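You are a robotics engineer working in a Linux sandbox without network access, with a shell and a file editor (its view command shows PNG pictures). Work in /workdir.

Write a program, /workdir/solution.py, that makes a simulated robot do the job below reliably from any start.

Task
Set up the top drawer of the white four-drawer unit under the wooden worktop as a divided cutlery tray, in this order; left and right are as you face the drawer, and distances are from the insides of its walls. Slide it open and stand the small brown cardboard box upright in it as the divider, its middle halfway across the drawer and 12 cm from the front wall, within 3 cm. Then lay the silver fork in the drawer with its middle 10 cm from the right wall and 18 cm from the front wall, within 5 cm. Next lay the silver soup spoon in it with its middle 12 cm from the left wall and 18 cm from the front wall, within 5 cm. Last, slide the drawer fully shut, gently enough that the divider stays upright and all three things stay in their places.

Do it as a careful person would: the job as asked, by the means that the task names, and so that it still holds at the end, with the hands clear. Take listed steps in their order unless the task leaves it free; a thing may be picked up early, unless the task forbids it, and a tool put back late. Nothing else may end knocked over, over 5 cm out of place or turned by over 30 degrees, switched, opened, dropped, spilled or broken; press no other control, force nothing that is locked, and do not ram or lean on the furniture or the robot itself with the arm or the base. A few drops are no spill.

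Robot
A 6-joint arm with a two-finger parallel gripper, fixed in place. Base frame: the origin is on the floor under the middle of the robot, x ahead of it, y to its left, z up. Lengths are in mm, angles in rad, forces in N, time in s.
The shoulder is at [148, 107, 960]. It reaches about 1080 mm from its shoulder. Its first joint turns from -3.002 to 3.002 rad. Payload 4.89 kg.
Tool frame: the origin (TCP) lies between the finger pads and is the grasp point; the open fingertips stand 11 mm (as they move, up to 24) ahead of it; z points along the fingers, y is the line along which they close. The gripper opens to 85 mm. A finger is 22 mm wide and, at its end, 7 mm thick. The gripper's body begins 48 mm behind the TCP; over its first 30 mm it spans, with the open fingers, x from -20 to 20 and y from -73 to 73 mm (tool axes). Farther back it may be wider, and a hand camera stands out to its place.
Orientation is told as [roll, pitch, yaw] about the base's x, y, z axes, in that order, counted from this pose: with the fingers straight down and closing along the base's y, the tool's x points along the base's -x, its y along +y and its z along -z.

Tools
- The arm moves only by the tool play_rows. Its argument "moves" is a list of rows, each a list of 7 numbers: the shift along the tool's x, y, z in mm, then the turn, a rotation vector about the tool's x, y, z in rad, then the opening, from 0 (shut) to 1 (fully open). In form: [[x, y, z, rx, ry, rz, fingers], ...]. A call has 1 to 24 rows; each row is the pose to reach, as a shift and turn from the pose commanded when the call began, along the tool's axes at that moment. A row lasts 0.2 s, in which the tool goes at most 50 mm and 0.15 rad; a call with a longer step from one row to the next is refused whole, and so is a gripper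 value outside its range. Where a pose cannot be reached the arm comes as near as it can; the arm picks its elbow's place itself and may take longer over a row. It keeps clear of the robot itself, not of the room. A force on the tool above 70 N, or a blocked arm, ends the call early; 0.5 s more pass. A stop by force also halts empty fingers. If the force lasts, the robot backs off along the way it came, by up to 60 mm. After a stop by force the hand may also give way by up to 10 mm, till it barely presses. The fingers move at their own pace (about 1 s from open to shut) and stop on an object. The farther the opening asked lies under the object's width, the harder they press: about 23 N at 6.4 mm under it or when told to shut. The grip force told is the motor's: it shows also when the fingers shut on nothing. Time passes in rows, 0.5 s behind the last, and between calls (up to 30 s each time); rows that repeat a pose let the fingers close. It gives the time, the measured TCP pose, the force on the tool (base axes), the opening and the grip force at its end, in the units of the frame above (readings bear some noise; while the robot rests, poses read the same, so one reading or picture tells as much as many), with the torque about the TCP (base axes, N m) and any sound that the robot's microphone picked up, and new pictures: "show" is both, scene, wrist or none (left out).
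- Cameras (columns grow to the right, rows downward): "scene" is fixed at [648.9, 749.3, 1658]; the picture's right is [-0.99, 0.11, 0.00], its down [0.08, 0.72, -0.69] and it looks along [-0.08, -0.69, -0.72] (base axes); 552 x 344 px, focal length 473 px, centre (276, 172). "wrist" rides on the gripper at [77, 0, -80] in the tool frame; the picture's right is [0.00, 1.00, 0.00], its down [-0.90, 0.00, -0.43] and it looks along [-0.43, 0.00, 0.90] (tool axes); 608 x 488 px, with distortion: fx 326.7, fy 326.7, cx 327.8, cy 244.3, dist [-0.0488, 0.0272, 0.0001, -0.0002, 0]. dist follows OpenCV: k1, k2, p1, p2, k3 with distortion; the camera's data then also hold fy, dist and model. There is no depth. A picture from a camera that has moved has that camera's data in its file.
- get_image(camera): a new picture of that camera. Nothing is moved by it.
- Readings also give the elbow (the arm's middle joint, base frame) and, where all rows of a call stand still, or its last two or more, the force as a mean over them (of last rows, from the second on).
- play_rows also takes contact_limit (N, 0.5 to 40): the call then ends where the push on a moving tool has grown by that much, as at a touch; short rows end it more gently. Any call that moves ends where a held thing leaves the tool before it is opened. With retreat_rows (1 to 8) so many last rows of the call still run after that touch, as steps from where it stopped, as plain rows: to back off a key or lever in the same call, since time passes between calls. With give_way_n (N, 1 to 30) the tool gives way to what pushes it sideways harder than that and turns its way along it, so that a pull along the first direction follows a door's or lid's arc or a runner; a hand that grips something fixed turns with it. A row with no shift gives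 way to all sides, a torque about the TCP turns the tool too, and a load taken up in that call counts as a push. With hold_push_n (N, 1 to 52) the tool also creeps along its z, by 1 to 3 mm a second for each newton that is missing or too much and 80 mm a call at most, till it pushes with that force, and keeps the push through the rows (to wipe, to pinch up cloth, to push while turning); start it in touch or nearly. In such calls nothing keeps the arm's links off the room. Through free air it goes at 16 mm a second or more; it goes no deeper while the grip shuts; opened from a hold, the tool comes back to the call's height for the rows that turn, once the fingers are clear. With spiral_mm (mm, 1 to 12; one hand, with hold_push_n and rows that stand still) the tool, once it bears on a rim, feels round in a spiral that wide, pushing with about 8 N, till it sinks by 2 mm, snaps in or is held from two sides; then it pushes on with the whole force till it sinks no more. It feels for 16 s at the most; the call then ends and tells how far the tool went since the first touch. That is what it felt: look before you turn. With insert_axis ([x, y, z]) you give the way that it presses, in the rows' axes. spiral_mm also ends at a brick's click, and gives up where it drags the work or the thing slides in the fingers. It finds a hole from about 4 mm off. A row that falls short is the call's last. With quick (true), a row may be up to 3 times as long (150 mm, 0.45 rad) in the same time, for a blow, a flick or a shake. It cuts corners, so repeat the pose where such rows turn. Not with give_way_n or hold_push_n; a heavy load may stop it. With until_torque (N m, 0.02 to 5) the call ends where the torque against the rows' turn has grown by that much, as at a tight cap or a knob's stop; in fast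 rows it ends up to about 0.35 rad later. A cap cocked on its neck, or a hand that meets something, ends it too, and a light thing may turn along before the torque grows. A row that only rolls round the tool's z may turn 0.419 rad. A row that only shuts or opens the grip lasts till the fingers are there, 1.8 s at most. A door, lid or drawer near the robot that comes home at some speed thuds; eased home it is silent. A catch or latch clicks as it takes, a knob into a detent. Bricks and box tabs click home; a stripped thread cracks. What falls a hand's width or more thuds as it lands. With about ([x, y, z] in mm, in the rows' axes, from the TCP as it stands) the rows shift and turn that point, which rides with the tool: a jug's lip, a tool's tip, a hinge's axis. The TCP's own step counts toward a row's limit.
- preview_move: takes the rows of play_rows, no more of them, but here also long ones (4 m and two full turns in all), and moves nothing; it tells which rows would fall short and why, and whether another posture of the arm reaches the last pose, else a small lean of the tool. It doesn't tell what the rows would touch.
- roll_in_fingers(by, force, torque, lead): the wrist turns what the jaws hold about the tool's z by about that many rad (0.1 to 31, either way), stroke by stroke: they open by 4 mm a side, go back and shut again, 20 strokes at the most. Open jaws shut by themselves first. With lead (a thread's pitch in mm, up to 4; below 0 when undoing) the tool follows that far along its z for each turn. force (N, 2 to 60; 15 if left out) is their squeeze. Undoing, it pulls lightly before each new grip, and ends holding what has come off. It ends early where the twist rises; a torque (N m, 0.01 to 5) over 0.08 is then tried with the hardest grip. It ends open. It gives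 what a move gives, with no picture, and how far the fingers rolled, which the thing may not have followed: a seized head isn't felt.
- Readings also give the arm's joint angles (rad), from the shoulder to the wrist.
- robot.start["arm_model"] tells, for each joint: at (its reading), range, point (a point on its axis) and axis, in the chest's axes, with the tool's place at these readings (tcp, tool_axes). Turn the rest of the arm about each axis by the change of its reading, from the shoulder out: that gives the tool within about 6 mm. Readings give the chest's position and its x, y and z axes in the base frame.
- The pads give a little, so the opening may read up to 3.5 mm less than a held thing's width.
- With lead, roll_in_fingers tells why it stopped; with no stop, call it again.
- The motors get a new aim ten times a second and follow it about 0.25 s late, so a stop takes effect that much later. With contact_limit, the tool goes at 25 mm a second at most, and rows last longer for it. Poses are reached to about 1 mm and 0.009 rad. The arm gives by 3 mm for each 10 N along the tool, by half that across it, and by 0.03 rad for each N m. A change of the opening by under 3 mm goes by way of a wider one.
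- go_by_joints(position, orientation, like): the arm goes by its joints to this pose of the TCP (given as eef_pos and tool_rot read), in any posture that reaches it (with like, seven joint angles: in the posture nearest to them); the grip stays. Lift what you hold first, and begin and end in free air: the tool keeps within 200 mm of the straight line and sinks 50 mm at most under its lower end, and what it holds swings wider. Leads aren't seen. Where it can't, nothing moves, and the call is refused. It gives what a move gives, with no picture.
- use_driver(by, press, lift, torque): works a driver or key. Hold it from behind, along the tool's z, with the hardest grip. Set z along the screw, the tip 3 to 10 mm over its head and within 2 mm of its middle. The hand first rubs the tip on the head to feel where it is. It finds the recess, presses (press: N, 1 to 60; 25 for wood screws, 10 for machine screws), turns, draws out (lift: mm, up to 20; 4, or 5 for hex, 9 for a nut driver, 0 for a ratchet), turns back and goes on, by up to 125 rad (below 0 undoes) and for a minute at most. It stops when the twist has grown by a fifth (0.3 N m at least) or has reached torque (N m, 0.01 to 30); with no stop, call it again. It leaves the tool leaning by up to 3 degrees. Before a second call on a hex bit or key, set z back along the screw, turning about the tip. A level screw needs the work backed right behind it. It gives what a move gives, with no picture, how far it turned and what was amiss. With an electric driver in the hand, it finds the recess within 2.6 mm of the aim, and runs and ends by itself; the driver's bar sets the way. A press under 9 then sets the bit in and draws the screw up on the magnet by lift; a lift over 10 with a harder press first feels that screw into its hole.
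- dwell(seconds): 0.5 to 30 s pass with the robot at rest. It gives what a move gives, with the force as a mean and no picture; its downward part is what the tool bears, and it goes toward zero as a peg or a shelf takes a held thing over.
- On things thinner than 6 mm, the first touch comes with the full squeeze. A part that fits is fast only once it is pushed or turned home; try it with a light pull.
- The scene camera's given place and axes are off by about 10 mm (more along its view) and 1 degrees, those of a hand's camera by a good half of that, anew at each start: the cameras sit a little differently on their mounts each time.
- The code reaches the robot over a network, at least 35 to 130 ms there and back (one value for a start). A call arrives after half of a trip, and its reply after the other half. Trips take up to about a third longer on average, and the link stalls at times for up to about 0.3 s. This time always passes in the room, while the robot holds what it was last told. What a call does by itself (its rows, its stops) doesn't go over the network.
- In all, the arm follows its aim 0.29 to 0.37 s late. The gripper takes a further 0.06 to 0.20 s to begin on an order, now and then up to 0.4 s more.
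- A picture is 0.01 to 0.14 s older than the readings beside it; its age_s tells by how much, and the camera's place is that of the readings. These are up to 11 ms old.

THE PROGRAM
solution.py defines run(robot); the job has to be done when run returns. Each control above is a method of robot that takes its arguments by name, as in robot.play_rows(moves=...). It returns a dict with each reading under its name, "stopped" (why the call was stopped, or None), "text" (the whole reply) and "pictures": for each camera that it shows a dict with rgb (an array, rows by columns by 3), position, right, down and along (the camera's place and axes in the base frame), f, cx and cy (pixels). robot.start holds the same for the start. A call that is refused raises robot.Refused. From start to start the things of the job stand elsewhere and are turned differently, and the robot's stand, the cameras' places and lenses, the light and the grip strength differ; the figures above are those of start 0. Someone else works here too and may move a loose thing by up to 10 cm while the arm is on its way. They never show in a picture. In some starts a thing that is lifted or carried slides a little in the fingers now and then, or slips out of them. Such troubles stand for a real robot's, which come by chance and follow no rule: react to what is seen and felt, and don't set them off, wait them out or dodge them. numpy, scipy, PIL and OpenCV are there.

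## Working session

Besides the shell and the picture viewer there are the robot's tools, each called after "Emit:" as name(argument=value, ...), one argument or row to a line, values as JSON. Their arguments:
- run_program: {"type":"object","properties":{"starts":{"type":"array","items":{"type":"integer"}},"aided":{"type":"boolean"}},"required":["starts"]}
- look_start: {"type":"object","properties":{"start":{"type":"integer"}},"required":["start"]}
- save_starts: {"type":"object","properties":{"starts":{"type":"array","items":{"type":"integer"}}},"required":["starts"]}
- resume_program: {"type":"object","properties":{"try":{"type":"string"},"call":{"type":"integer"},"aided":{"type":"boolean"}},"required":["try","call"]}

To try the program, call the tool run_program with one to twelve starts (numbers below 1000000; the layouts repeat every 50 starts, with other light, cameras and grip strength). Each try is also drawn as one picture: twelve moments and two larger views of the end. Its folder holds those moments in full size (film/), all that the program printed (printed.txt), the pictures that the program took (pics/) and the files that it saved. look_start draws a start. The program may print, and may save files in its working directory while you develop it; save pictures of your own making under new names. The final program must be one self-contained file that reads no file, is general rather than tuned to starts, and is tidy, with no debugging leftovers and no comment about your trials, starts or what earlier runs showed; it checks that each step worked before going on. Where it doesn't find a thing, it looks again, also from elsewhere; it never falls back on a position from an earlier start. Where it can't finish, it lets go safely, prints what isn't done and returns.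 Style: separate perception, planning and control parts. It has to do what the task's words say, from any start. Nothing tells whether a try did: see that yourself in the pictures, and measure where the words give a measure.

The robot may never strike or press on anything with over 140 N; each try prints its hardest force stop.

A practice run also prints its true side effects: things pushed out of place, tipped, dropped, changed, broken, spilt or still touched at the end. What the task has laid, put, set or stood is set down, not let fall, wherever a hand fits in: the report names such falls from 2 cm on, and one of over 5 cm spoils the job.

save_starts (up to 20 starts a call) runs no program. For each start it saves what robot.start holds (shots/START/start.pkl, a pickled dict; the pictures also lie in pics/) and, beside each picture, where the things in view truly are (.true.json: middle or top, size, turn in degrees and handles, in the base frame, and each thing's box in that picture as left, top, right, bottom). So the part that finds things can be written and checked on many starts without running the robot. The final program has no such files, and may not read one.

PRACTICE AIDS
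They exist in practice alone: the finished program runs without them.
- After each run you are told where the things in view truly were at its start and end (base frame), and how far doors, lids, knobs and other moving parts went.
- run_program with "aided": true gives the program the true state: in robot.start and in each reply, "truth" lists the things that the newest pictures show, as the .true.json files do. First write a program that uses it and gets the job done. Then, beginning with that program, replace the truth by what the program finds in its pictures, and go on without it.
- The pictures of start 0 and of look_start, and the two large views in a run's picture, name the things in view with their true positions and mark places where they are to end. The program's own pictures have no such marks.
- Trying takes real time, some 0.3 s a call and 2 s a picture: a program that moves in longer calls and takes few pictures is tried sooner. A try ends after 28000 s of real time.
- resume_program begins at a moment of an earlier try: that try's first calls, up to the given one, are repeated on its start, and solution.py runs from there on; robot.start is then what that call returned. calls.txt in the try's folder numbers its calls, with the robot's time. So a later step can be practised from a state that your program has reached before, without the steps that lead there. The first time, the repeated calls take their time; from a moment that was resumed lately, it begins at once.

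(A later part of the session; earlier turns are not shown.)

```bash
cd /workdir && cat build.sh && wc -l src/*.py dev/*.py && cat src/a_head.py src/b_view.py
```

```text
#!/bin/bash
# ./build.sh stub | dev | final
cd /workdir
cat src/[a-z]_*.py > solution.py
case $1 in
  stub) (cat dev/hook.py; echo "STUB = True") >> solution.py;;
  dev) (cat dev/hook.py; echo "STUB = False") >> solution.py;;
esac
python -m py_compile solution.py && wc -l solution.py
   198 src/a_head.py
   140 src/b_view.py
   102 src/c_furniture.py
   255 src/d_things.py
   339 src/e_plan.py
    81 src/f_hand.py
   270 src/g_job.py
   132 dev/base.py
    73 dev/cam.py
    26 dev/exp1.py
    28 dev/exp2.py
    26 dev/exp3.py
    22 dev/exp4.py
    67 dev/exp5.py
    72 dev/hook.py
    31 dev/kin.py
    26 dev/lib.py
    20 dev/mont.py
    22 dev/p1.py
    18 dev/p2.py
    23 dev/reach.py
    22 dev/reach2.py
     8 dev/t1.py
    26 dev/t10.py
    19 dev/t11.py
    18 dev/t12.py
    23 dev/t13.py
    14 dev/t14.py
     9 dev/t15.py
    12 dev/t16.py
    20 dev/t17.py
    22 dev/t18.py
    16 dev/t2.py
    21 dev/t3.py
    10 dev/t4.py
    16 dev/t5.py
    18 dev/t6.py
    10 dev/t7.py
    30 dev/t8.py
    21 dev/t9.py
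    13 dev/truth.py
     7 dev/v1.py
    14 dev/v2.py
    18 dev/v3.py
    12 dev/v4.py
    14 dev/v5.py
     4 dev/v6.py
    11 dev/v7.py
  2399 total
"""Set up the top drawer as a divided cutlery tray.

Lengths are in mm, angles in rad unless a name says degrees. Places are given in the kitchen frame, which is found
from the pictures: its origin is on the floor under the middle of the shut drawer's handle, x points into the
furniture, y to the left as one faces it, z up.
"""
from dataclasses import dataclass, field, replace
from itertools import combinations, product

import cv2
import numpy as np
from scipy.ndimage import map_coordinates
from scipy.optimize import least_squares, minimize
from scipy.spatial.transform import Rotation

# ----------------------------------------------------------------------------------------------------------------
# Sizes of the furniture, the things and the hand
# ----------------------------------------------------------------------------------------------------------------

WORKTOP_Z, WORKTOP_THICKNESS, WORKTOP_EDGE_X, WORKTOP_END_Y, SINK_X, SINK_Y = 910.0, 40.0, -2.0, 288.0, 90.0, -380.0
HANDLE_Z, HANDLE_LENGTH, HANDLE_THICKNESS = 796.0, 220.0, 12.0
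PANEL_X, PANEL_THICKNESS, PANEL_TOP_Z, PANEL_WIDTH = 47.3, 18.0, 866.0, 532.0
FRONT_WALL_X, INNER_WIDTH, WALL_THICKNESS, RIM_Z, FLOOR_Z = 67.5, 446.0, 12.0, 837.0, 760.0

WORKING_PULL, DRAWER_APPROACH, DRAWER_PLAY = 370.0, 60.0, 32.0
HOVER, CARRY_Z, STEEPEST_LEAN = 100.0, WORKTOP_Z + 45, np.radians(55)

FULL_OPENING, FINGER_WIDTH, FINGER_THICKNESS = 85.0, 22.0, 7.0
CAMERA_PLACE, CAMERA_TILT = np.array([77.0, 0.0, -80.0]), 0.446
FINGERS_DOWN = np.diag([-1.0, 1.0, -1.0])

X, Y, UP = np.eye(3)

# Looks at the worktop: the spot looked at, the viewing direction and the roll of the wrist.
SURVEY = [(130, -170, (0.1, 0.35, -1), 0.0), (90, 90, (0, 0, -1), 1.6), (110, -40, (0.5, 0, -1), -0.3),
          (150, -130, (0, -0.3, -1), -1.6), (90, 120, (0.3, 0.3, -1), 0.6), (90, 0, (0, 0, -1), -2.4),
          (60, -100, (0.3, -0.3, -1), 2.2)]


@dataclass(frozen=True)
class Kind:
    """One of the things to put away: its size, and its place counted from the front wall and the drawer's middle."""
    name: str
    size: tuple
    from_front: float
    to_left: float
    tolerance: float


BOX = Kind("box", (88.0, 24.0, 72.0), 120.0, 0.0, 30.0)
FORK = Kind("fork", (195.0, 25.0, 22.0), 180.0, 100.0 - INNER_WIDTH / 2, 50.0)
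SPOON = Kind("spoon", (177.0, 45.0, 18.0), 180.0, INNER_WIDTH / 2 - 120.0, 50.0)
KINDS, NECK_WIDTH = (BOX, FORK, SPOON), 9.0


class Trouble(Exception):
    """A step could not be done."""


# ----------------------------------------------------------------------------------------------------------------
# Geometry
# ----------------------------------------------------------------------------------------------------------------

def length(vectors):
    return np.linalg.norm(vectors, axis=-1)


def unit(vectors):
    return vectors / length(vectors)[..., None]


def flat(vectors):
    return np.asarray(vectors, float) * [1, 1, 0]


def heading(angle):
    return np.stack([np.cos(angle), np.sin(angle), np.zeros_like(angle)], -1)


def bearing(vectors):
    return np.arctan2(vectors[..., 1], vectors[..., 0])


def wrap(angle, period=2 * np.pi):
    return (angle + period / 2) % period - period / 2


def turn(vectors):
    return Rotation.from_rotvec(vectors).as_matrix()


def about(axis, angles):
    return turn(np.multiply.outer(angles, axis))


def turn_vector(matrices):
    return Rotation.from_matrix(matrices).as_rotvec()


def inverse(matrices):
    return np.swapaxes(matrices, -1, -2)


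def apply(matrices, vectors):
    return np.einsum("...ij,...j->...i", matrices, vectors)


def choices(*values):
    """Every combination of the values, as one array for each."""
    return np.array(list(product(*values)), float).T


def both_ways(*degrees):
    return np.radians([0, *degrees, *(-np.array(degrees))])


def grid(first, second, step):
    """The points of a map: two (direction, from, to) spans, sampled at the given step."""
    (a, *span_a), (b, *span_b) = first, second
    return np.arange(*span_a, step)[:, None, None] * a + np.arange(*span_b, step)[None, :, None] * b


class Frame:
    """A level frame, placed in the robot's base frame."""

    def __init__(self, origin=np.zeros(3), angle=0.0):
        self.origin, self.angle, self.axes = origin, angle, about(UP, angle)

    def local(self, points):
        return (np.asarray(points) - self.origin) @ self.axes

    def moved(self, shift, angle=0.0):
        return Frame(self.origin + self.axes @ shift, self.angle + angle)


@dataclass
class Block:
    """A cuboid; its axes are the columns of a matrix."""
    centre: np.ndarray
    size: np.ndarray
    axes: np.ndarray = field(default_factory=lambda: np.eye(3))

    @classmethod
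    def spanning(cls, *spans):
        return cls(np.mean(spans, 1), np.ptp(spans, axis=1))

    def distance(self, points):
        return length(np.maximum(np.abs((points - self.centre) @ self.axes) - self.size / 2, 0))

    def corners(self):
        return self.centre + (choices(*[(-0.5, 0.5)] * 3).T * self.size) @ self.axes.T


@dataclass
class Thing:
    """A thing as it lies. Its axes run along its length (towards a piece of cutlery's head), width and height."""
    kind: Kind
    centre: np.ndarray
    axes: np.ndarray

    @property
    def height(self):
        return np.abs(self.axes[2]) @ self.kind.size

    @property
    def level(self):
        return self.centre[2] - self.height / 2

    @property
    def lengthwise(self):
        """The longer of its level axes."""
        return self.axes[:, 2 if abs(self.axes[2, 0]) > 0.5 else 0]

    @property
    def bearing(self):
        return bearing(self.lengthwise)

    @property
    def width(self):
        """How wide it is between the fingers."""
        if self.kind is BOX:
            return np.abs(np.cross(UP, self.lengthwise) @ self.axes) @ self.kind.size
        return NECK_WIDTH

    def gap_to(self, other):
        """How far it lies from another sighting of it, with a degree of turn counted as a mm."""
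        angle = wrap(self.bearing - other.bearing, np.pi)
        return max(length(self.centre - other.centre), abs(np.degrees(angle)))

    def blocks(self, margin=0.0):
        """Its rough shape, grown sideways by a margin."""
        size, grown = np.array(self.kind.size), 2 * margin * (np.abs(self.axes[2]) < 0.5)
        if self.kind is BOX:
            return [Block(self.centre, size + grown, self.axes)]
        return [Block(self.centre, np.array([size[0], NECK_WIDTH, size[2]]) + grown, self.axes),
                Block(self.centre + self.axes[:, 0] * size[0] * 0.34, size * [0.32, 1, 1] + grown, self.axes)]


# ----------------------------------------------------------------------------------------------------------------
# Perception: cameras
# ----------------------------------------------------------------------------------------------------------------

def finger_reach(opening):
    """How far the fingertips stand ahead of the TCP."""
    return np.interp(opening, [0, 25, 45, 65, FULL_OPENING], [24.0, 24.0, 21.6, 17.4, 11.0])


class View:
    """A picture with its camera, placed in a frame. The mount is a correction (shift, turn) of the camera's pose."""

    def __init__(self, picture, frame, mount=np.zeros(6)):
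        self.rgb = np.ascontiguousarray(picture["rgb"], np.uint8)
        given = frame.axes.T @ np.stack([picture["right"], picture["down"], picture["along"]], 1)
        self.position = frame.local(picture["position"]) + given @ mount[:3]
        self.axes = given @ turn(mount[3:])
        self.focal = np.array([picture["f"], picture.get("fy", picture["f"])])
        self.centre = np.array([picture["cx"], picture["cy"]]) - 0.5
        self.distortion = np.array(picture.get("dist", np.zeros(5)), float)
        self.free = np.ones(self.rgb.shape[:2], np.uint8)

    def hide_fingers(self, pos, rot, opening):
        """Mark the pixels that the hand itself covers."""
        inner, tip = opening / 2, finger_reach(opening)
        parts = [([-13, 13], [inner - 2, inner + 12], [-35, tip + 2]),
                 ([-13, 13], [inner, inner + 20], [-35, tip - 16]),
                 ([-21, 21], [inner - 3, inner + 32], [-50, tip - 42]),
                 ([-21, 21], [0, 80], [-60, -47])]
        for part, side in product(parts, (1, -1)):
            corners = pos + (np.array(list(product(*part))) * [1, side, 1]) @ rot.T
            cv2.fillConvexPoly(self.free, cv2.convexHull(self.project(corners).round().astype(np.int32)), 0)

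    def distort(self, xy):
        k1, k2, p1, p2, k3 = self.distortion
        x, y = xy[..., 0], xy[..., 1]
        r2 = x * x + y * y
        gain = 1 + r2 * (k1 + r2 * (k2 + r2 * k3))
        return np.stack([x * gain + 2 * p1 * x * y + p2 * (r2 + 2 * x * x),
                         y * gain + 2 * p2 * x * y + p1 * (r2 + 2 * y * y)], -1)

    def project(self, points):
        local = (np.asarray(points) - self.position) @ self.axes
        ideal = np.clip(local[..., :2] / np.maximum(local[..., 2:], 1e-3), -2.5, 2.5)
        return self.distort(ideal) * self.focal + self.centre

    def on_level(self, pixels, height):
        """Where the rays through these pixels meet a level plane."""
        seen = (np.asarray(pixels, float) - self.centre) / self.focal
        ideal = seen.copy()
        for _ in range(8):
            ideal += seen - self.distort(ideal)
        rays = np.concatenate([ideal, np.ones_like(ideal[..., :1])], -1) @ self.axes.T
        return self.position + rays * (height - self.position[2]) / np.minimum(rays[..., 2:], -1e-3)

    def sample(self, points):
        """The colours at a map of points, and which of these points are in sight."""
        pixels = self.project(points).astype(np.float32)
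        colours = cv2.remap(self.rgb, pixels, None, cv2.INTER_LINEAR, borderMode=cv2.BORDER_REPLICATE)
        return colours.astype(np.float32), cv2.remap(self.free, pixels, None, cv2.INTER_NEAREST) > 0


def warmth(rgb):
    """Near zero for white, grey and steel; high for wood and brown card."""
    rgb = np.asarray(rgb, np.float32)
    return (rgb[..., 0] - rgb[..., 2]) / (rgb.sum(-1) + 30)


def wood_mask(rgb, seen):
    """The bright, warm parts of a picture or map, whatever its colour cast."""
    rgb = cv2.GaussianBlur(np.asarray(rgb, np.float32), (0, 0), 1.2)
    warm, lit = warmth(rgb), seen & (rgb[..., 0] > 70)
    if not lit.any():
        return lit
    return lit & (warm > np.percentile(warm[lit], 93) - 0.11)


def peak_offset(before, peak, after):
    """Where a parabola through three samples has its top, counted from the middle one."""
    return 0.5 * (before - after) / min(before - 2 * peak + after, -1e-9)


def match_grain(first, second, patch=18, search=26, spacing=20):
    """Pairs of map cells at which two (grain, usable) maps show the same piece of wood."""
    (grain_a, usable_a), (grain_b, usable_b) = first, second
    rim, pairs = patch + search, []
    for row, col in product(*(range(rim, size - rim, spacing) for size in grain_a.shape)):
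        if not (usable_a[row, col] and usable_b[row, col]):
            continue
        scores = cv2.matchTemplate(grain_b[row - rim:row + rim + 1, col - rim:col + rim + 1],
                                   grain_a[row - patch:row + patch + 1, col - patch:col + patch + 1],
                                   cv2.TM_CCOEFF_NORMED)
        i, j = np.unravel_index(scores.argmax(), scores.shape)
        if scores[i, j] > 0.6 and 0 < min(i, j) and max(i, j) < 2 * search:
            pairs.append([(row, col), (row + i - search + peak_offset(*scores[i - 1:i + 2, j]),
                                       col + j - search + peak_offset(*scores[i, j - 1:j + 2]))])
    return np.array(pairs).reshape(-1, 2, 2)


def calibrate_mount(shots, frame):
    """The correction of the hand camera's pose under which the worktop's grain coincides in all shots, or None."""
    points = grid((X, -60, 480), (Y, -450, 330), 1.0) + WORKTOP_Z * UP
    views, maps, matches = [shot.view(frame) for shot in shots], [], []
    for view in views:
        rgb, seen = view.sample(points)
        light = np.log(rgb[..., 1] + 10)
        usable = cv2.erode(wood_mask(rgb, seen).astype(np.uint8), np.ones((31, 31), np.uint8), borderValue=0)
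        maps.append((cv2.GaussianBlur(light, (0, 0), 0.8) - cv2.GaussianBlur(light, (0, 0), 5), usable))
    for i, j in product(range(len(views)), repeat=2):
        cells = match_grain(maps[i], maps[j]) if i < j else []
        if len(cells) >= 6:
            places = points[0, 0] + cells @ [X, Y]
            matches.append((i, views[i].project(places[:, 0]), j, views[j].project(places[:, 1])))
    if len(matches) < 3:
        return None

    def gaps(mount):
        fixed = [View(shot.picture, frame, mount) for shot in shots]
        apart = [(fixed[i].on_level(a, WORKTOP_Z) - fixed[j].on_level(b, WORKTOP_Z))[:, :2] for i, a, j, b in matches]
        return np.r_[np.concatenate(apart).ravel(), mount / spread]

    spread = np.repeat([10.0, 0.02], 3)
    fit = least_squares(gaps, np.zeros(6), loss="soft_l1", f_scale=0.5, x_scale=spread)
    return fit.x if np.median(np.abs(fit.fun)) < 1.2 else None


@dataclass
class Shot:
    """A picture of the hand camera, with the tool's pose (base frame) and opening at the time."""
    picture: dict
    pos: np.ndarray
    rot: np.ndarray
    opening: float

    def view(self, frame, mount=np.zeros(6)):
        view = View(self.picture, frame, mount)
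        view.hide_fingers(frame.local(self.pos), frame.axes.T @ self.rot, self.opening)
        return view
```

```bash
cd /workdir && cat src/e_plan.py src/f_hand.py
```

```text
# ----------------------------------------------------------------------------------------------------------------
# Planning: models of the arm and the kitchen
# ----------------------------------------------------------------------------------------------------------------

class Arm:
    """The arm's kinematics and rough shape in a frame. Joint angles and poses come in batches."""

    def __init__(self, start, frame):
        model = start["arm_model"]
        chest, origin = frame.axes.T @ np.transpose(start["chest axes"]), frame.local(start["chest position"])
        used = length(model["axis"]) > 0.5
        self.rest = np.array(model["at"])[used]
        self.lowest, self.highest = (np.array(model["range"])[used] + [0.15, -0.15]).T
        self.points = np.array(model["point"])[used] @ chest.T + origin
        self.axes = unit(np.array(model["axis"])[used] @ chest.T)
        self.tcp, self.tool = chest @ model["tcp"] + origin, chest @ np.transpose(model["tool_axes"])
        self.shoulder = self.points[0]
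        self.stand = [Block(origin + chest @ [30, -40, -560], np.array([280, 350, 800]), chest),
                      Block(origin + chest @ [-85, -160, 300], np.array([140, 140, 1000]), chest),
                      Block(self.shoulder - 20 * UP, np.array([280, 280, 280]), chest)]

    def forward(self, joints):
        """The tool's position and orientation, and the joints' points and axes."""
        rot, shift, points, axes = np.tile(np.eye(3), (len(joints), 1, 1)), 0, [], []
        for point, axis, angles in zip(self.points, self.axes, (joints - self.rest).T):
            points.append(rot @ point + shift)
            axes.append(rot @ axis)
            rot = rot @ about(axis, angles)
            shift = points[-1] - rot @ point
        return rot @ self.tcp + shift, rot @ self.tool, np.stack(points, 1), np.stack(axes, 1)

    def solve(self, pos, rot):
        """Joint angles with the elbow up that give these poses, and which poses are reached."""
        joints = np.tile([0, 0.3, 1.3, 1.6, np.pi / 2, 0], (len(pos), 1))
        joints[:, 0] = wrap(self.rest[0] + bearing(pos - self.shoulder) - bearing(self.tcp - self.shoulder))
        joints[:, 5] = turn_vector(inverse(self.forward(joints)[1]) @ rot)[:, 2]
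        for _ in range(18):
            pos_now, rot_now, points, axes = self.forward(joints)
            error = np.c_[(pos - pos_now) / 300, turn_vector(rot @ inverse(rot_now))]
            effect = np.concatenate([np.cross(axes, pos_now[:, None] - points) / 300, axes], 2)
            step = np.linalg.solve(effect @ inverse(effect) + 1e-3 * np.eye(6), effect @ error[..., None])[..., 0]
            joints += step / np.maximum(1, np.abs(step).max(1, keepdims=True) / 0.5)
            joints[:, :5] = np.clip(joints[:, :5], self.lowest[:5], self.highest[:5])
        joints[:, 5] = wrap(joints[:, 5])
        return joints, (length(error) < 2e-3) & (np.abs(joints[:, 5]) < self.highest[5])

    def balls(self, joints, opening, load=()):
        """Centres and radii of balls that cover the arm and the hand, and a load of balls in the tool's frame."""
        pos, rot, points, _ = self.forward(joints)
        hand = [(0, 0, -78, 42), (0, 0, -120, 48), (0, 0, -180, 50), (0, 0, -242, 62), (-48, 0, -112, 22),
                (77, 12, -88, 16), (77, -12, -88, 16), (58, 0, -112, 24), *load]
        half, tip = np.full(len(joints), opening / 2), finger_reach(opening)
        for side in (1, -1):
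            hand += [(6, side * (half + 4), tip - 5, 5), (-6, side * (half + 4), tip - 5, 5),
                     (0, side * (half + 12), tip - 30, 13), (0, side * (half + 16), -42, 17),
                     (0, side * (half / 4 + 46), -68, 18)]
        hand = np.stack([np.stack(np.broadcast_arrays(half, *ball)[1:], -1) for ball in hand], 1)
        elbow, wrist = points[:, 2], points[:, 3]
        arm = np.stack([elbow + (wrist - elbow) * share for share in (0, 0.3, 0.55, 0.8, 1)] + [points[:, 4]], 1)
        return (np.concatenate([pos[:, None] + hand[..., :3] @ inverse(rot), arm], 1),
                np.r_[hand[0, :, 3], 80, 55, 55, 60, 80, 80])


@dataclass
class Kitchen:
    """What is known of the kitchen: how far the drawer is pulled out, and where the things were last seen."""
    pulled: float = 0.0
    things: dict = field(default_factory=dict)
    surveyed: bool = False

    def furniture(self):
        inner, outer, front = INNER_WIDTH / 2, PANEL_WIDTH / 2, PANEL_X - PANEL_THICKNESS / 2
        out, run, wall = self.pulled, (-1500, WORKTOP_END_Y), inner + WALL_THICKNESS
        spans = {
            "worktop": [(WORKTOP_EDGE_X - 3, 650), run, (WORKTOP_Z - WORKTOP_THICKNESS, WORKTOP_Z)],
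            "cupboards": [(front, 650), run, (0, WORKTOP_Z)],
            "other handles": [(-10, front), run, (0, FLOOR_Z - 20)],
            "back of the worktop": [(520, 650), run, (0, 1400)],
            "kettle's corner": [(330, 650), (10, WORKTOP_END_Y), (0, 1150)],
            "side table": [(-350, 650), (WORKTOP_END_Y + 70, 1500), (0, WORKTOP_Z)],
            "things on the side table": [(200, 650), (WORKTOP_END_Y + 70, 1500), (0, 1200)],
            "handle": [(-6 - out, 6 - out), (-HANDLE_LENGTH / 2, HANDLE_LENGTH / 2), (HANDLE_Z - 6, HANDLE_Z + 6)],
            "front panel": [(front - out, front + PANEL_THICKNESS - out), (-outer, outer), (720, PANEL_TOP_Z)],
            "front wall": [(front - out, FRONT_WALL_X + 3 - out), (-wall, wall), (FLOOR_Z, RIM_Z)],
            "left wall": [(front - out, front), (inner - 3, wall), (FLOOR_Z, RIM_Z)],
            "right wall": [(front - out, front), (-wall, 3 - inner), (FLOOR_Z, RIM_Z)],
            "drawer floor": [(front - out, front), (-wall, wall), (720, FLOOR_Z)]}
        return [Block.spanning(*span) for span in spans.values()]

    def obstacles(self, margin=0.0, without=None):
        loose = [block for kind, thing in self.things.items() if kind is not without for block in thing.blocks(margin)]
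        if not self.surveyed:
            loose.append(Block.spanning((WORKTOP_EDGE_X, 650), (-1500, 400), (WORKTOP_Z, WORKTOP_Z + max(BOX.size))))
        return self.furniture() + loose

    def slide_to(self, pulled):
        """Note that the drawer has slid, with what is in it."""
        for thing in self.things.values():
            if thing.level < PANEL_TOP_Z:
                thing.centre = thing.centre + (self.pulled - pulled) * X
        self.pulled = pulled

    def goal(self, kind):
        """The thing as it is to end, lengthwise from front to back."""
        return Thing(kind, np.array([FRONT_WALL_X + kind.from_front - self.pulled, kind.to_left,
                                     FLOOR_Z + kind.size[2] / 2]), np.eye(3))

    def in_place(self, thing):
        """Whether a thing is the right way up and well within its tolerance."""
        miss = length(thing.centre - self.goal(thing.kind).centre)
        return thing.axes[2, 2] > 0.9 and miss < 0.6 * thing.kind.tolerance


# ----------------------------------------------------------------------------------------------------------------
# Planning: moves
# ----------------------------------------------------------------------------------------------------------------

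@dataclass
class Grip:
    """One pose of the tool at a thing, or a batch of them."""
    pos: np.ndarray
    rot: np.ndarray
    width: np.ndarray         # of the thing between the fingers
    opening: np.ndarray       # of the fingers, as they come and go
    way: np.ndarray           # the hand's step for each mm of height, as it comes and goes
    held_centre: np.ndarray   # the thing's pose in the tool's frame, once the fingers are shut
    held_axes: np.ndarray
    cost: np.ndarray

    def __getitem__(self, index):
        return Grip(*(part[index] for part in vars(self).values()))

    def above(self, height):
        return self.pos + self.way * height

    def moved_to(self, thing):
        """The same grip when the held thing has been lowered into another pose."""
        rot = thing.axes @ inverse(self.held_axes)
        return replace(self, pos=thing.centre - apply(rot, self.held_centre), rot=rot, way=0 * self.way + UP,
                       opening=np.minimum(self.width + 24, FULL_OPENING))

    def load(self, kind):
        """Balls in the tool's frame that cover the held thing."""
        room = np.maximum(np.array(kind.size) / 2 - 12, 0)
        inside = np.unique(choices(np.linspace(-1, 1, 5), (-1, 1), (-1, 1)).T * room, axis=0)
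        return [(*(self.held_centre + self.held_axes @ point), 14) for point in inside]


def fingertip_depth(rot, opening):
    """How far the lowest corner of a fingertip lies under the TCP."""
    slope = np.abs(rot[..., 2, :])
    return slope[..., 0] * FINGER_WIDTH / 2 + slope[..., 1] * (opening / 2 + FINGER_THICKNESS) \
        + slope[..., 2] * finger_reach(opening)


def way_out(rot):
    """The step for each mm of height of a hand that rises and draws back along its fingers."""
    way = UP - rot[..., 2]
    return way / way[..., 2:]


def possible_grips(thing):
    """Ways to take hold of a thing, the plainest first.

    The hand may be pitched about the line along which it closes. It may also be skewed or rolled against the
    thing, which then turns into line as the fingers shut.
    """
    along, width, is_box = thing.lengthwise, thing.width, thing.kind is BOX
    shift, pitch, skew, roll, side, margin, depth = choices(
        (0, 16, -16), both_ways(10, 20, 30, 38, 44, 49), both_ways(15) if is_box else both_ways(12, 24, 36, 48, 60),
        both_ways(10, 20, 30) if is_box else [0], (0, np.pi), (17, 8), (26, 17) if is_box else [0])
    in_line = about(UP, thing.bearing + side) @ FINGERS_DOWN @ about(Y, pitch)
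    mismatch = about(UP, skew) @ about(along, roll)
    pivot, rot = flat(thing.centre) + np.outer(shift, along) + thing.level * UP, mismatch @ in_line
    if is_box:
        pivot[:, 2] += np.maximum(thing.height - depth, fingertip_depth(rot, width) + 3)
        reach = np.zeros_like(pivot)
    else:
        pad = np.outer(np.sin(2 * pitch), -X) * FINGER_WIDTH / 2 + finger_reach(0) * UP
        reach = flat(apply(in_line, pad)) - np.outer(fingertip_depth(in_line, 0), UP)
    opening = (width + 2 * margin + FINGER_WIDTH * np.abs(np.sin(skew)) + 40 * np.abs(np.sin(roll))) / np.cos(skew)
    cost = np.degrees(np.abs(pitch) + 1.5 * np.abs(skew) + 1.3 * np.abs(roll)) + np.abs(shift) - 3 * margin - depth
    return Grip(pivot - apply(mismatch, reach), rot, np.full(len(rot), width), np.minimum(opening, FULL_OPENING),
                way_out(rot), apply(inverse(in_line), thing.centre - pivot + reach), inverse(in_line) @ thing.axes,
                cost)[np.argsort(cost)]


class Planner:
    """Chooses poses that the arm reaches without touching anything."""

    def __init__(self, arm, kitchen):
        self.arm, self.kitchen, self.failed_grips = arm, kitchen, []

    def clearances(self, joints, opening, blocks, load=()):
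        """How far each of the arm's balls is from the nearest obstacle."""
        centres, radii = self.arm.balls(joints, opening, load)
        return np.min([block.distance(centres) - radii for block in blocks + self.arm.stand], axis=0)

    def possible(self, pos, rot, opening, blocks, clearance=-0.5):
        joints, reached = self.arm.solve(pos, rot)
        return reached & (self.clearances(joints, opening, blocks).min(1) > clearance)

    def approachable(self, grips, heights, blocks):
        """Which of the grips can be come to through these heights above them."""
        good = grips.rot[:, 2, 2] < -np.cos(STEEPEST_LEAN)
        for height in heights:
            if good.any():
                some = grips[good]
                good[good] = self.possible(some.above(height), some.rot, some.opening, blocks)
        return good

    def route(self, joints, pos, rot, opening, load=()):
        """Poses that lead from these joint angles to a pose, over the obstacles where need be."""
        goal, reached = self.arm.solve(pos[None], rot[None])
        if not reached[0]:
            raise Trouble("a pose is out of reach")
        ends, blocks = np.r_[[joints], goal], self.kitchen.obstacles()
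        needed = np.minimum(self.clearances(ends, opening, blocks, load).min(0), 24) - 4
        end_pos, end_rot = self.arm.forward(ends)[:2]
        for rise, back in sorted(product((0, 20, 45, 90, 160, 260), (0, 50, 120, -50)), key=np.linalg.norm):
            vias, reached = self.arm.solve(end_pos + rise * UP - back * unit(flat(end_pos - self.arm.shoulder)), end_rot)
            corners = [joints, *vias[reached], goal[0]] if rise or back else ends
            path = np.concatenate([np.linspace(a, b, 2 + int(np.abs(b - a).max() / 0.01))
                                   for a, b in zip(corners, corners[1:])])
            if (self.clearances(path, opening, blocks, load) > needed).all():
                return list(zip(*self.arm.forward(path)[:2]))[1:-1] + [(pos, rot)]
        raise Trouble("there is no free way for the arm")

    def viewpoint(self, joints, target, distance, direction, roll=None):
        """A pose from which the hand camera sees the target, as nearly as may be in this direction."""
        slant, azimuth, spin, scale = choices(np.radians(np.arange(1, 80, 12)), *[np.arange(12) * np.pi / 6] * 2,
                                              (1, 0.8))
        camera = about(UP, azimuth) @ about(Y, -slant) @ FINGERS_DOWN @ about(UP, spin)
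        rot = camera @ about(Y, CAMERA_TILT)
        pos = target - camera[..., 2] * distance * scale[:, None] - rot @ CAMERA_PLACE
        options, reached = self.arm.solve(pos, rot)
        cost = np.arccos(np.clip(camera[..., 2] @ unit(direction), -1, 1)) + (1 - scale) \
            + 0.06 * length(options - joints) + 0.15 * np.abs(options[:, 4] - np.pi / 2)
        if roll is not None:
            cost += 0.3 * np.abs(options[:, 5] - roll)
        cost[~reached | (self.clearances(options, FULL_OPENING, self.kitchen.obstacles()).min(1) < 50)] = np.inf
        if np.isinf(cost.min()):
            raise Trouble("there is no place to look from")
        return pos[cost.argmin()], rot[cost.argmin()]

    def drawer_stroke(self, goal):
        """The grip, on the handle or else on the front panel's edge, that slides the drawer farthest towards a goal.

        Gives the tool's pose, the width that it holds, and the pull that it gets to.
        """
        lean, swivel, side, across = choices(np.radians([70, 62, 80, 0]), both_ways(15, 30), (1, -1), (0, 1, -1))
        on_handle = lean > 0
        rot = about(Y, -lean) @ about(UP, side * np.pi / 2) @ FINGERS_DOWN @ about(Y, swivel)
        shut = np.where(on_handle[:, None], HANDLE_Z * UP + np.outer(across, 30 * Y),
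                        [PANEL_X, 0, PANEL_TOP_Z - 4] + np.outer(across, 70 * Y))
        width = np.where(on_handle, HANDLE_THICKNESS, PANEL_THICKNESS)
        pulls = np.linspace(self.kitchen.pulled, goal, 13)
        going, farthest = np.ones(len(rot), bool), np.zeros(len(rot), int)
        for step, pulled in enumerate(pulls):
            blocks, pos = Kitchen(pulled).furniture(), shut - pulled * X
            going &= self.possible(pos, rot, width + DRAWER_PLAY, blocks, 3)
            free = going & self.possible(pos - DRAWER_APPROACH * rot[..., 2], rot, width + DRAWER_PLAY, blocks, 3)
            going &= free | (step > 0)
            farthest[free] = step
        best = np.argmax(farthest + on_handle - np.abs(swivel) - 0.2 * np.abs(across))
        if farthest[best] == 0:
            raise Trouble("the drawer is out of reach")
        return shut[best] - pulls[0] * X, rot[best], width[best], pulls[farthest[best]]

    def transfer(self, joints, thing, goals):
        """The plainest way to take a thing and set it down as one of the goals: (pick, place, goal), or None."""
        grips, plans = possible_grips(thing), []
        for failed in self.failed_grips:
            grips = grips[(length(grips.pos - failed.pos) > 25) | (length(grips.rot - failed.rot).max(1) > 0.15)]
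        for first in range(0, len(grips.pos), 200):
            picks = grips[first:first + 200]
            picks = picks[self.approachable(picks, (0, HOVER / 2, HOVER), self.kitchen.obstacles(4))]
            for rank, goal in enumerate(goals):
                blocks, top = self.kitchen.obstacles(4, without=thing.kind) + goal.blocks(), CARRY_Z - goal.level
                good = picks[self.approachable(picks.moved_to(goal), (0, top, top / 3, top * 2 / 3), blocks)]
                if len(good.pos):
                    taking, leaving = (self.arm.solve(grip.pos, grip.rot)[0] for grip in (good, good.moved_to(goal)))
                    cost = good.cost + 8 * length(leaving - taking) + 2 * length(taking - joints) + rank
                    plans.append((cost.min(), good[cost.argmin()], goal))
            if plans:
                _, pick, goal = min(plans, key=lambda plan: plan[0])
                return pick, pick.moved_to(goal), goal
        return None

    def effort(self, thing):
        """How hard a thing is to get at: far from the arm, or lying crosswise to it."""
        out = flat(thing.centre - self.arm.shoulder)
        return length(out) - 100 * abs(unit(out) @ thing.lengthwise)

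    def free_places(self, kind, poses):
        """Free places on the worktop for a thing in one of these rest poses, the handiest first."""
        others = [block for other in self.kitchen.things.values() if other.kind is not kind for block in other.blocks()]
        places = []
        for pose, x, y, angle in product(poses, range(80, 200, 25), range(-280, 160, 40), np.arange(12) * np.pi / 6):
            place = Thing(kind, np.array([x, y, WORKTOP_Z + np.abs(pose[2]) @ kind.size / 2]), about(UP, angle) @ pose)
            line = place.centre + np.outer(np.linspace(-0.5, 0.5, 9), place.lengthwise) * kind.size[0]
            if line[:, 0].min() > WORKTOP_EDGE_X + 45 and line[:, 1].min() > SINK_Y + 45 \
                    and all(block.distance(line).min() > 45 + place.width / 2 for block in others):
                places.append(place)
        return sorted((place for place in places if self.effort(place) > 350), key=self.effort)

    def stages(self, thing):
        """Lists of poses to bring a thing into, from its place in the drawer to mere steps on the way there.

        A box that lies flat is first set on its end, and from there upright.
        """
        kind, goal, pose = thing.kind, self.kitchen.goal(thing.kind), about(UP, -thing.bearing) @ thing.axes
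        yield [goal, replace(goal, axes=about(UP, np.pi))]
        if abs(pose[2, 1]) > 0.5:
            yield self.free_places(kind, about(Y, [np.pi / 2, -np.pi / 2]))[:32]
        elif abs(pose[2, 0]) > 0.5:
            yield self.free_places(kind, [np.eye(3)])[:16]
        yield [place for place in self.free_places(kind, [pose])
               if thing.level < PANEL_TOP_Z or self.effort(place) < self.effort(thing) - 20][:16]

    def next_move(self, joints, thing):
        """How to bring a thing to its place, or else a step nearer to that: (pick, place, goal)."""
        for goals in self.stages(thing):
            plan = self.transfer(joints, thing, goals)
            if plan:
                return plan
        self.failed_grips.clear()
        raise Trouble("there is no way to take hold of it")

    def carrying_poses(self, pos, pick, place, goal):
        """Poses by which a lifted thing gets over its goal, with the worktop or the drawer always under it."""
        end = place.above(CARRY_Z - goal.level)
        crossing = np.interp(WORKTOP_EDGE_X, [end[0], pos[0]], [end[1], pos[1]])
        via = pos + (np.clip(pos[1], -130, 130) - pos[1]) * Y
        detour = end[0] < WORKTOP_EDGE_X < pos[0] and abs(crossing) > 150 \
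            and self.possible(via[None], pick.rot[None], 0.0, self.kitchen.obstacles())[0]
        return [(via, pick.rot)] * bool(detour) + [(end, place.rot)]


# ----------------------------------------------------------------------------------------------------------------
# Control: the hand
# ----------------------------------------------------------------------------------------------------------------

class Hand:
    """Moves the tool, works the fingers and takes pictures. Poses are given in its frame."""

    def __init__(self, robot):
        self.robot, self.reading, self.frame = robot, robot.start, Frame()
        self.opening = FULL_OPENING

    def pose_in(self, frame):
        rot = Rotation.from_euler("xyz", self.reading["tool_rot"]).as_matrix() @ FINGERS_DOWN
        return frame.local(self.reading["eef_pos"]), frame.axes.T @ rot

    @property
    def pos(self):
        return self.pose_in(self.frame)[0]

    @property
    def rot(self):
        return self.pose_in(self.frame)[1]

    @property
    def joints(self):
        return np.array(self.reading["joint angles"])[length(self.robot.start["arm_model"]["axis"]) > 0.5]

    @property
    def width(self):
        return self.reading["grip_width"]

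    def picture(self, camera):
        return self.robot.get_image(camera=camera)["pictures"][camera]

    def shot(self):
        return Shot(self.picture("wrist"), *self.pose_in(Frame()), self.width)

    def play(self, poses, **options):
        """Go through the poses, a row for each. Tells why the robot stopped early, if it did."""
        for first in range(0, len(poses), 24):
            start, axes = self.pos, self.rot
            rows = [np.r_[(pos - start) @ axes, turn_vector(axes.T @ rot), self.opening / FULL_OPENING].tolist()
                    for pos, rot in poses[first:first + 24]]
            try:
                self.reading = self.robot.play_rows(moves=rows, **options)
            except self.robot.Refused as refusal:
                raise Trouble(f"a move was refused ({refusal})") from None
            if self.reading["stopped"]:
                return self.reading["stopped"]
        return None

    def follow(self, path, step=35.0):
        """Go along a path of closely set poses, by about so many mm a row, and check that its end is reached."""
        places, axes = (np.array(part) for part in zip((self.pos, self.rot), *path))
        turns = length(turn_vector(inverse(axes[:-1]) @ axes[1:]))
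        way = np.cumsum(np.maximum(length(np.diff(places, axis=0)) / step, turns / 0.11))
        marks = np.searchsorted(way, np.linspace(0, way[-1], int(way[-1]) + 2)[1:-1])
        stopped = self.play([path[mark] for mark in marks] + path[-1:])
        if stopped:
            raise Trouble(f"a move was cut short ({stopped})")
        if length(self.pos - places[-1]) > 10 or length(turn_vector(self.rot.T @ axes[-1])) > 0.06:
            raise Trouble("the arm fell short of a pose")

    def straight(self, pos, rot=None, count=200):
        start, axes = self.pos, self.rot
        swing = np.zeros(3) if rot is None else turn_vector(axes.T @ rot)
        return [(start + (pos - start) * share, axes @ turn(swing * share)) for share in np.arange(1, count + 1) / count]

    def line(self, pos, rot=None, step=25.0):
        self.follow(self.straight(pos, rot), step)

    def feel(self, pos, rot=None, force=3.0, step=5.0):
        """Go slowly towards a pose, till something is touched. Tells whether something was."""
        count = int(length(pos - self.pos) / step) + 1
        return self.play(self.straight(pos, rot, count), contact_limit=force) is not None

    def grip(self, opening):
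        self.opening = float(opening)
        self.play([(self.pos, self.rot)])
```

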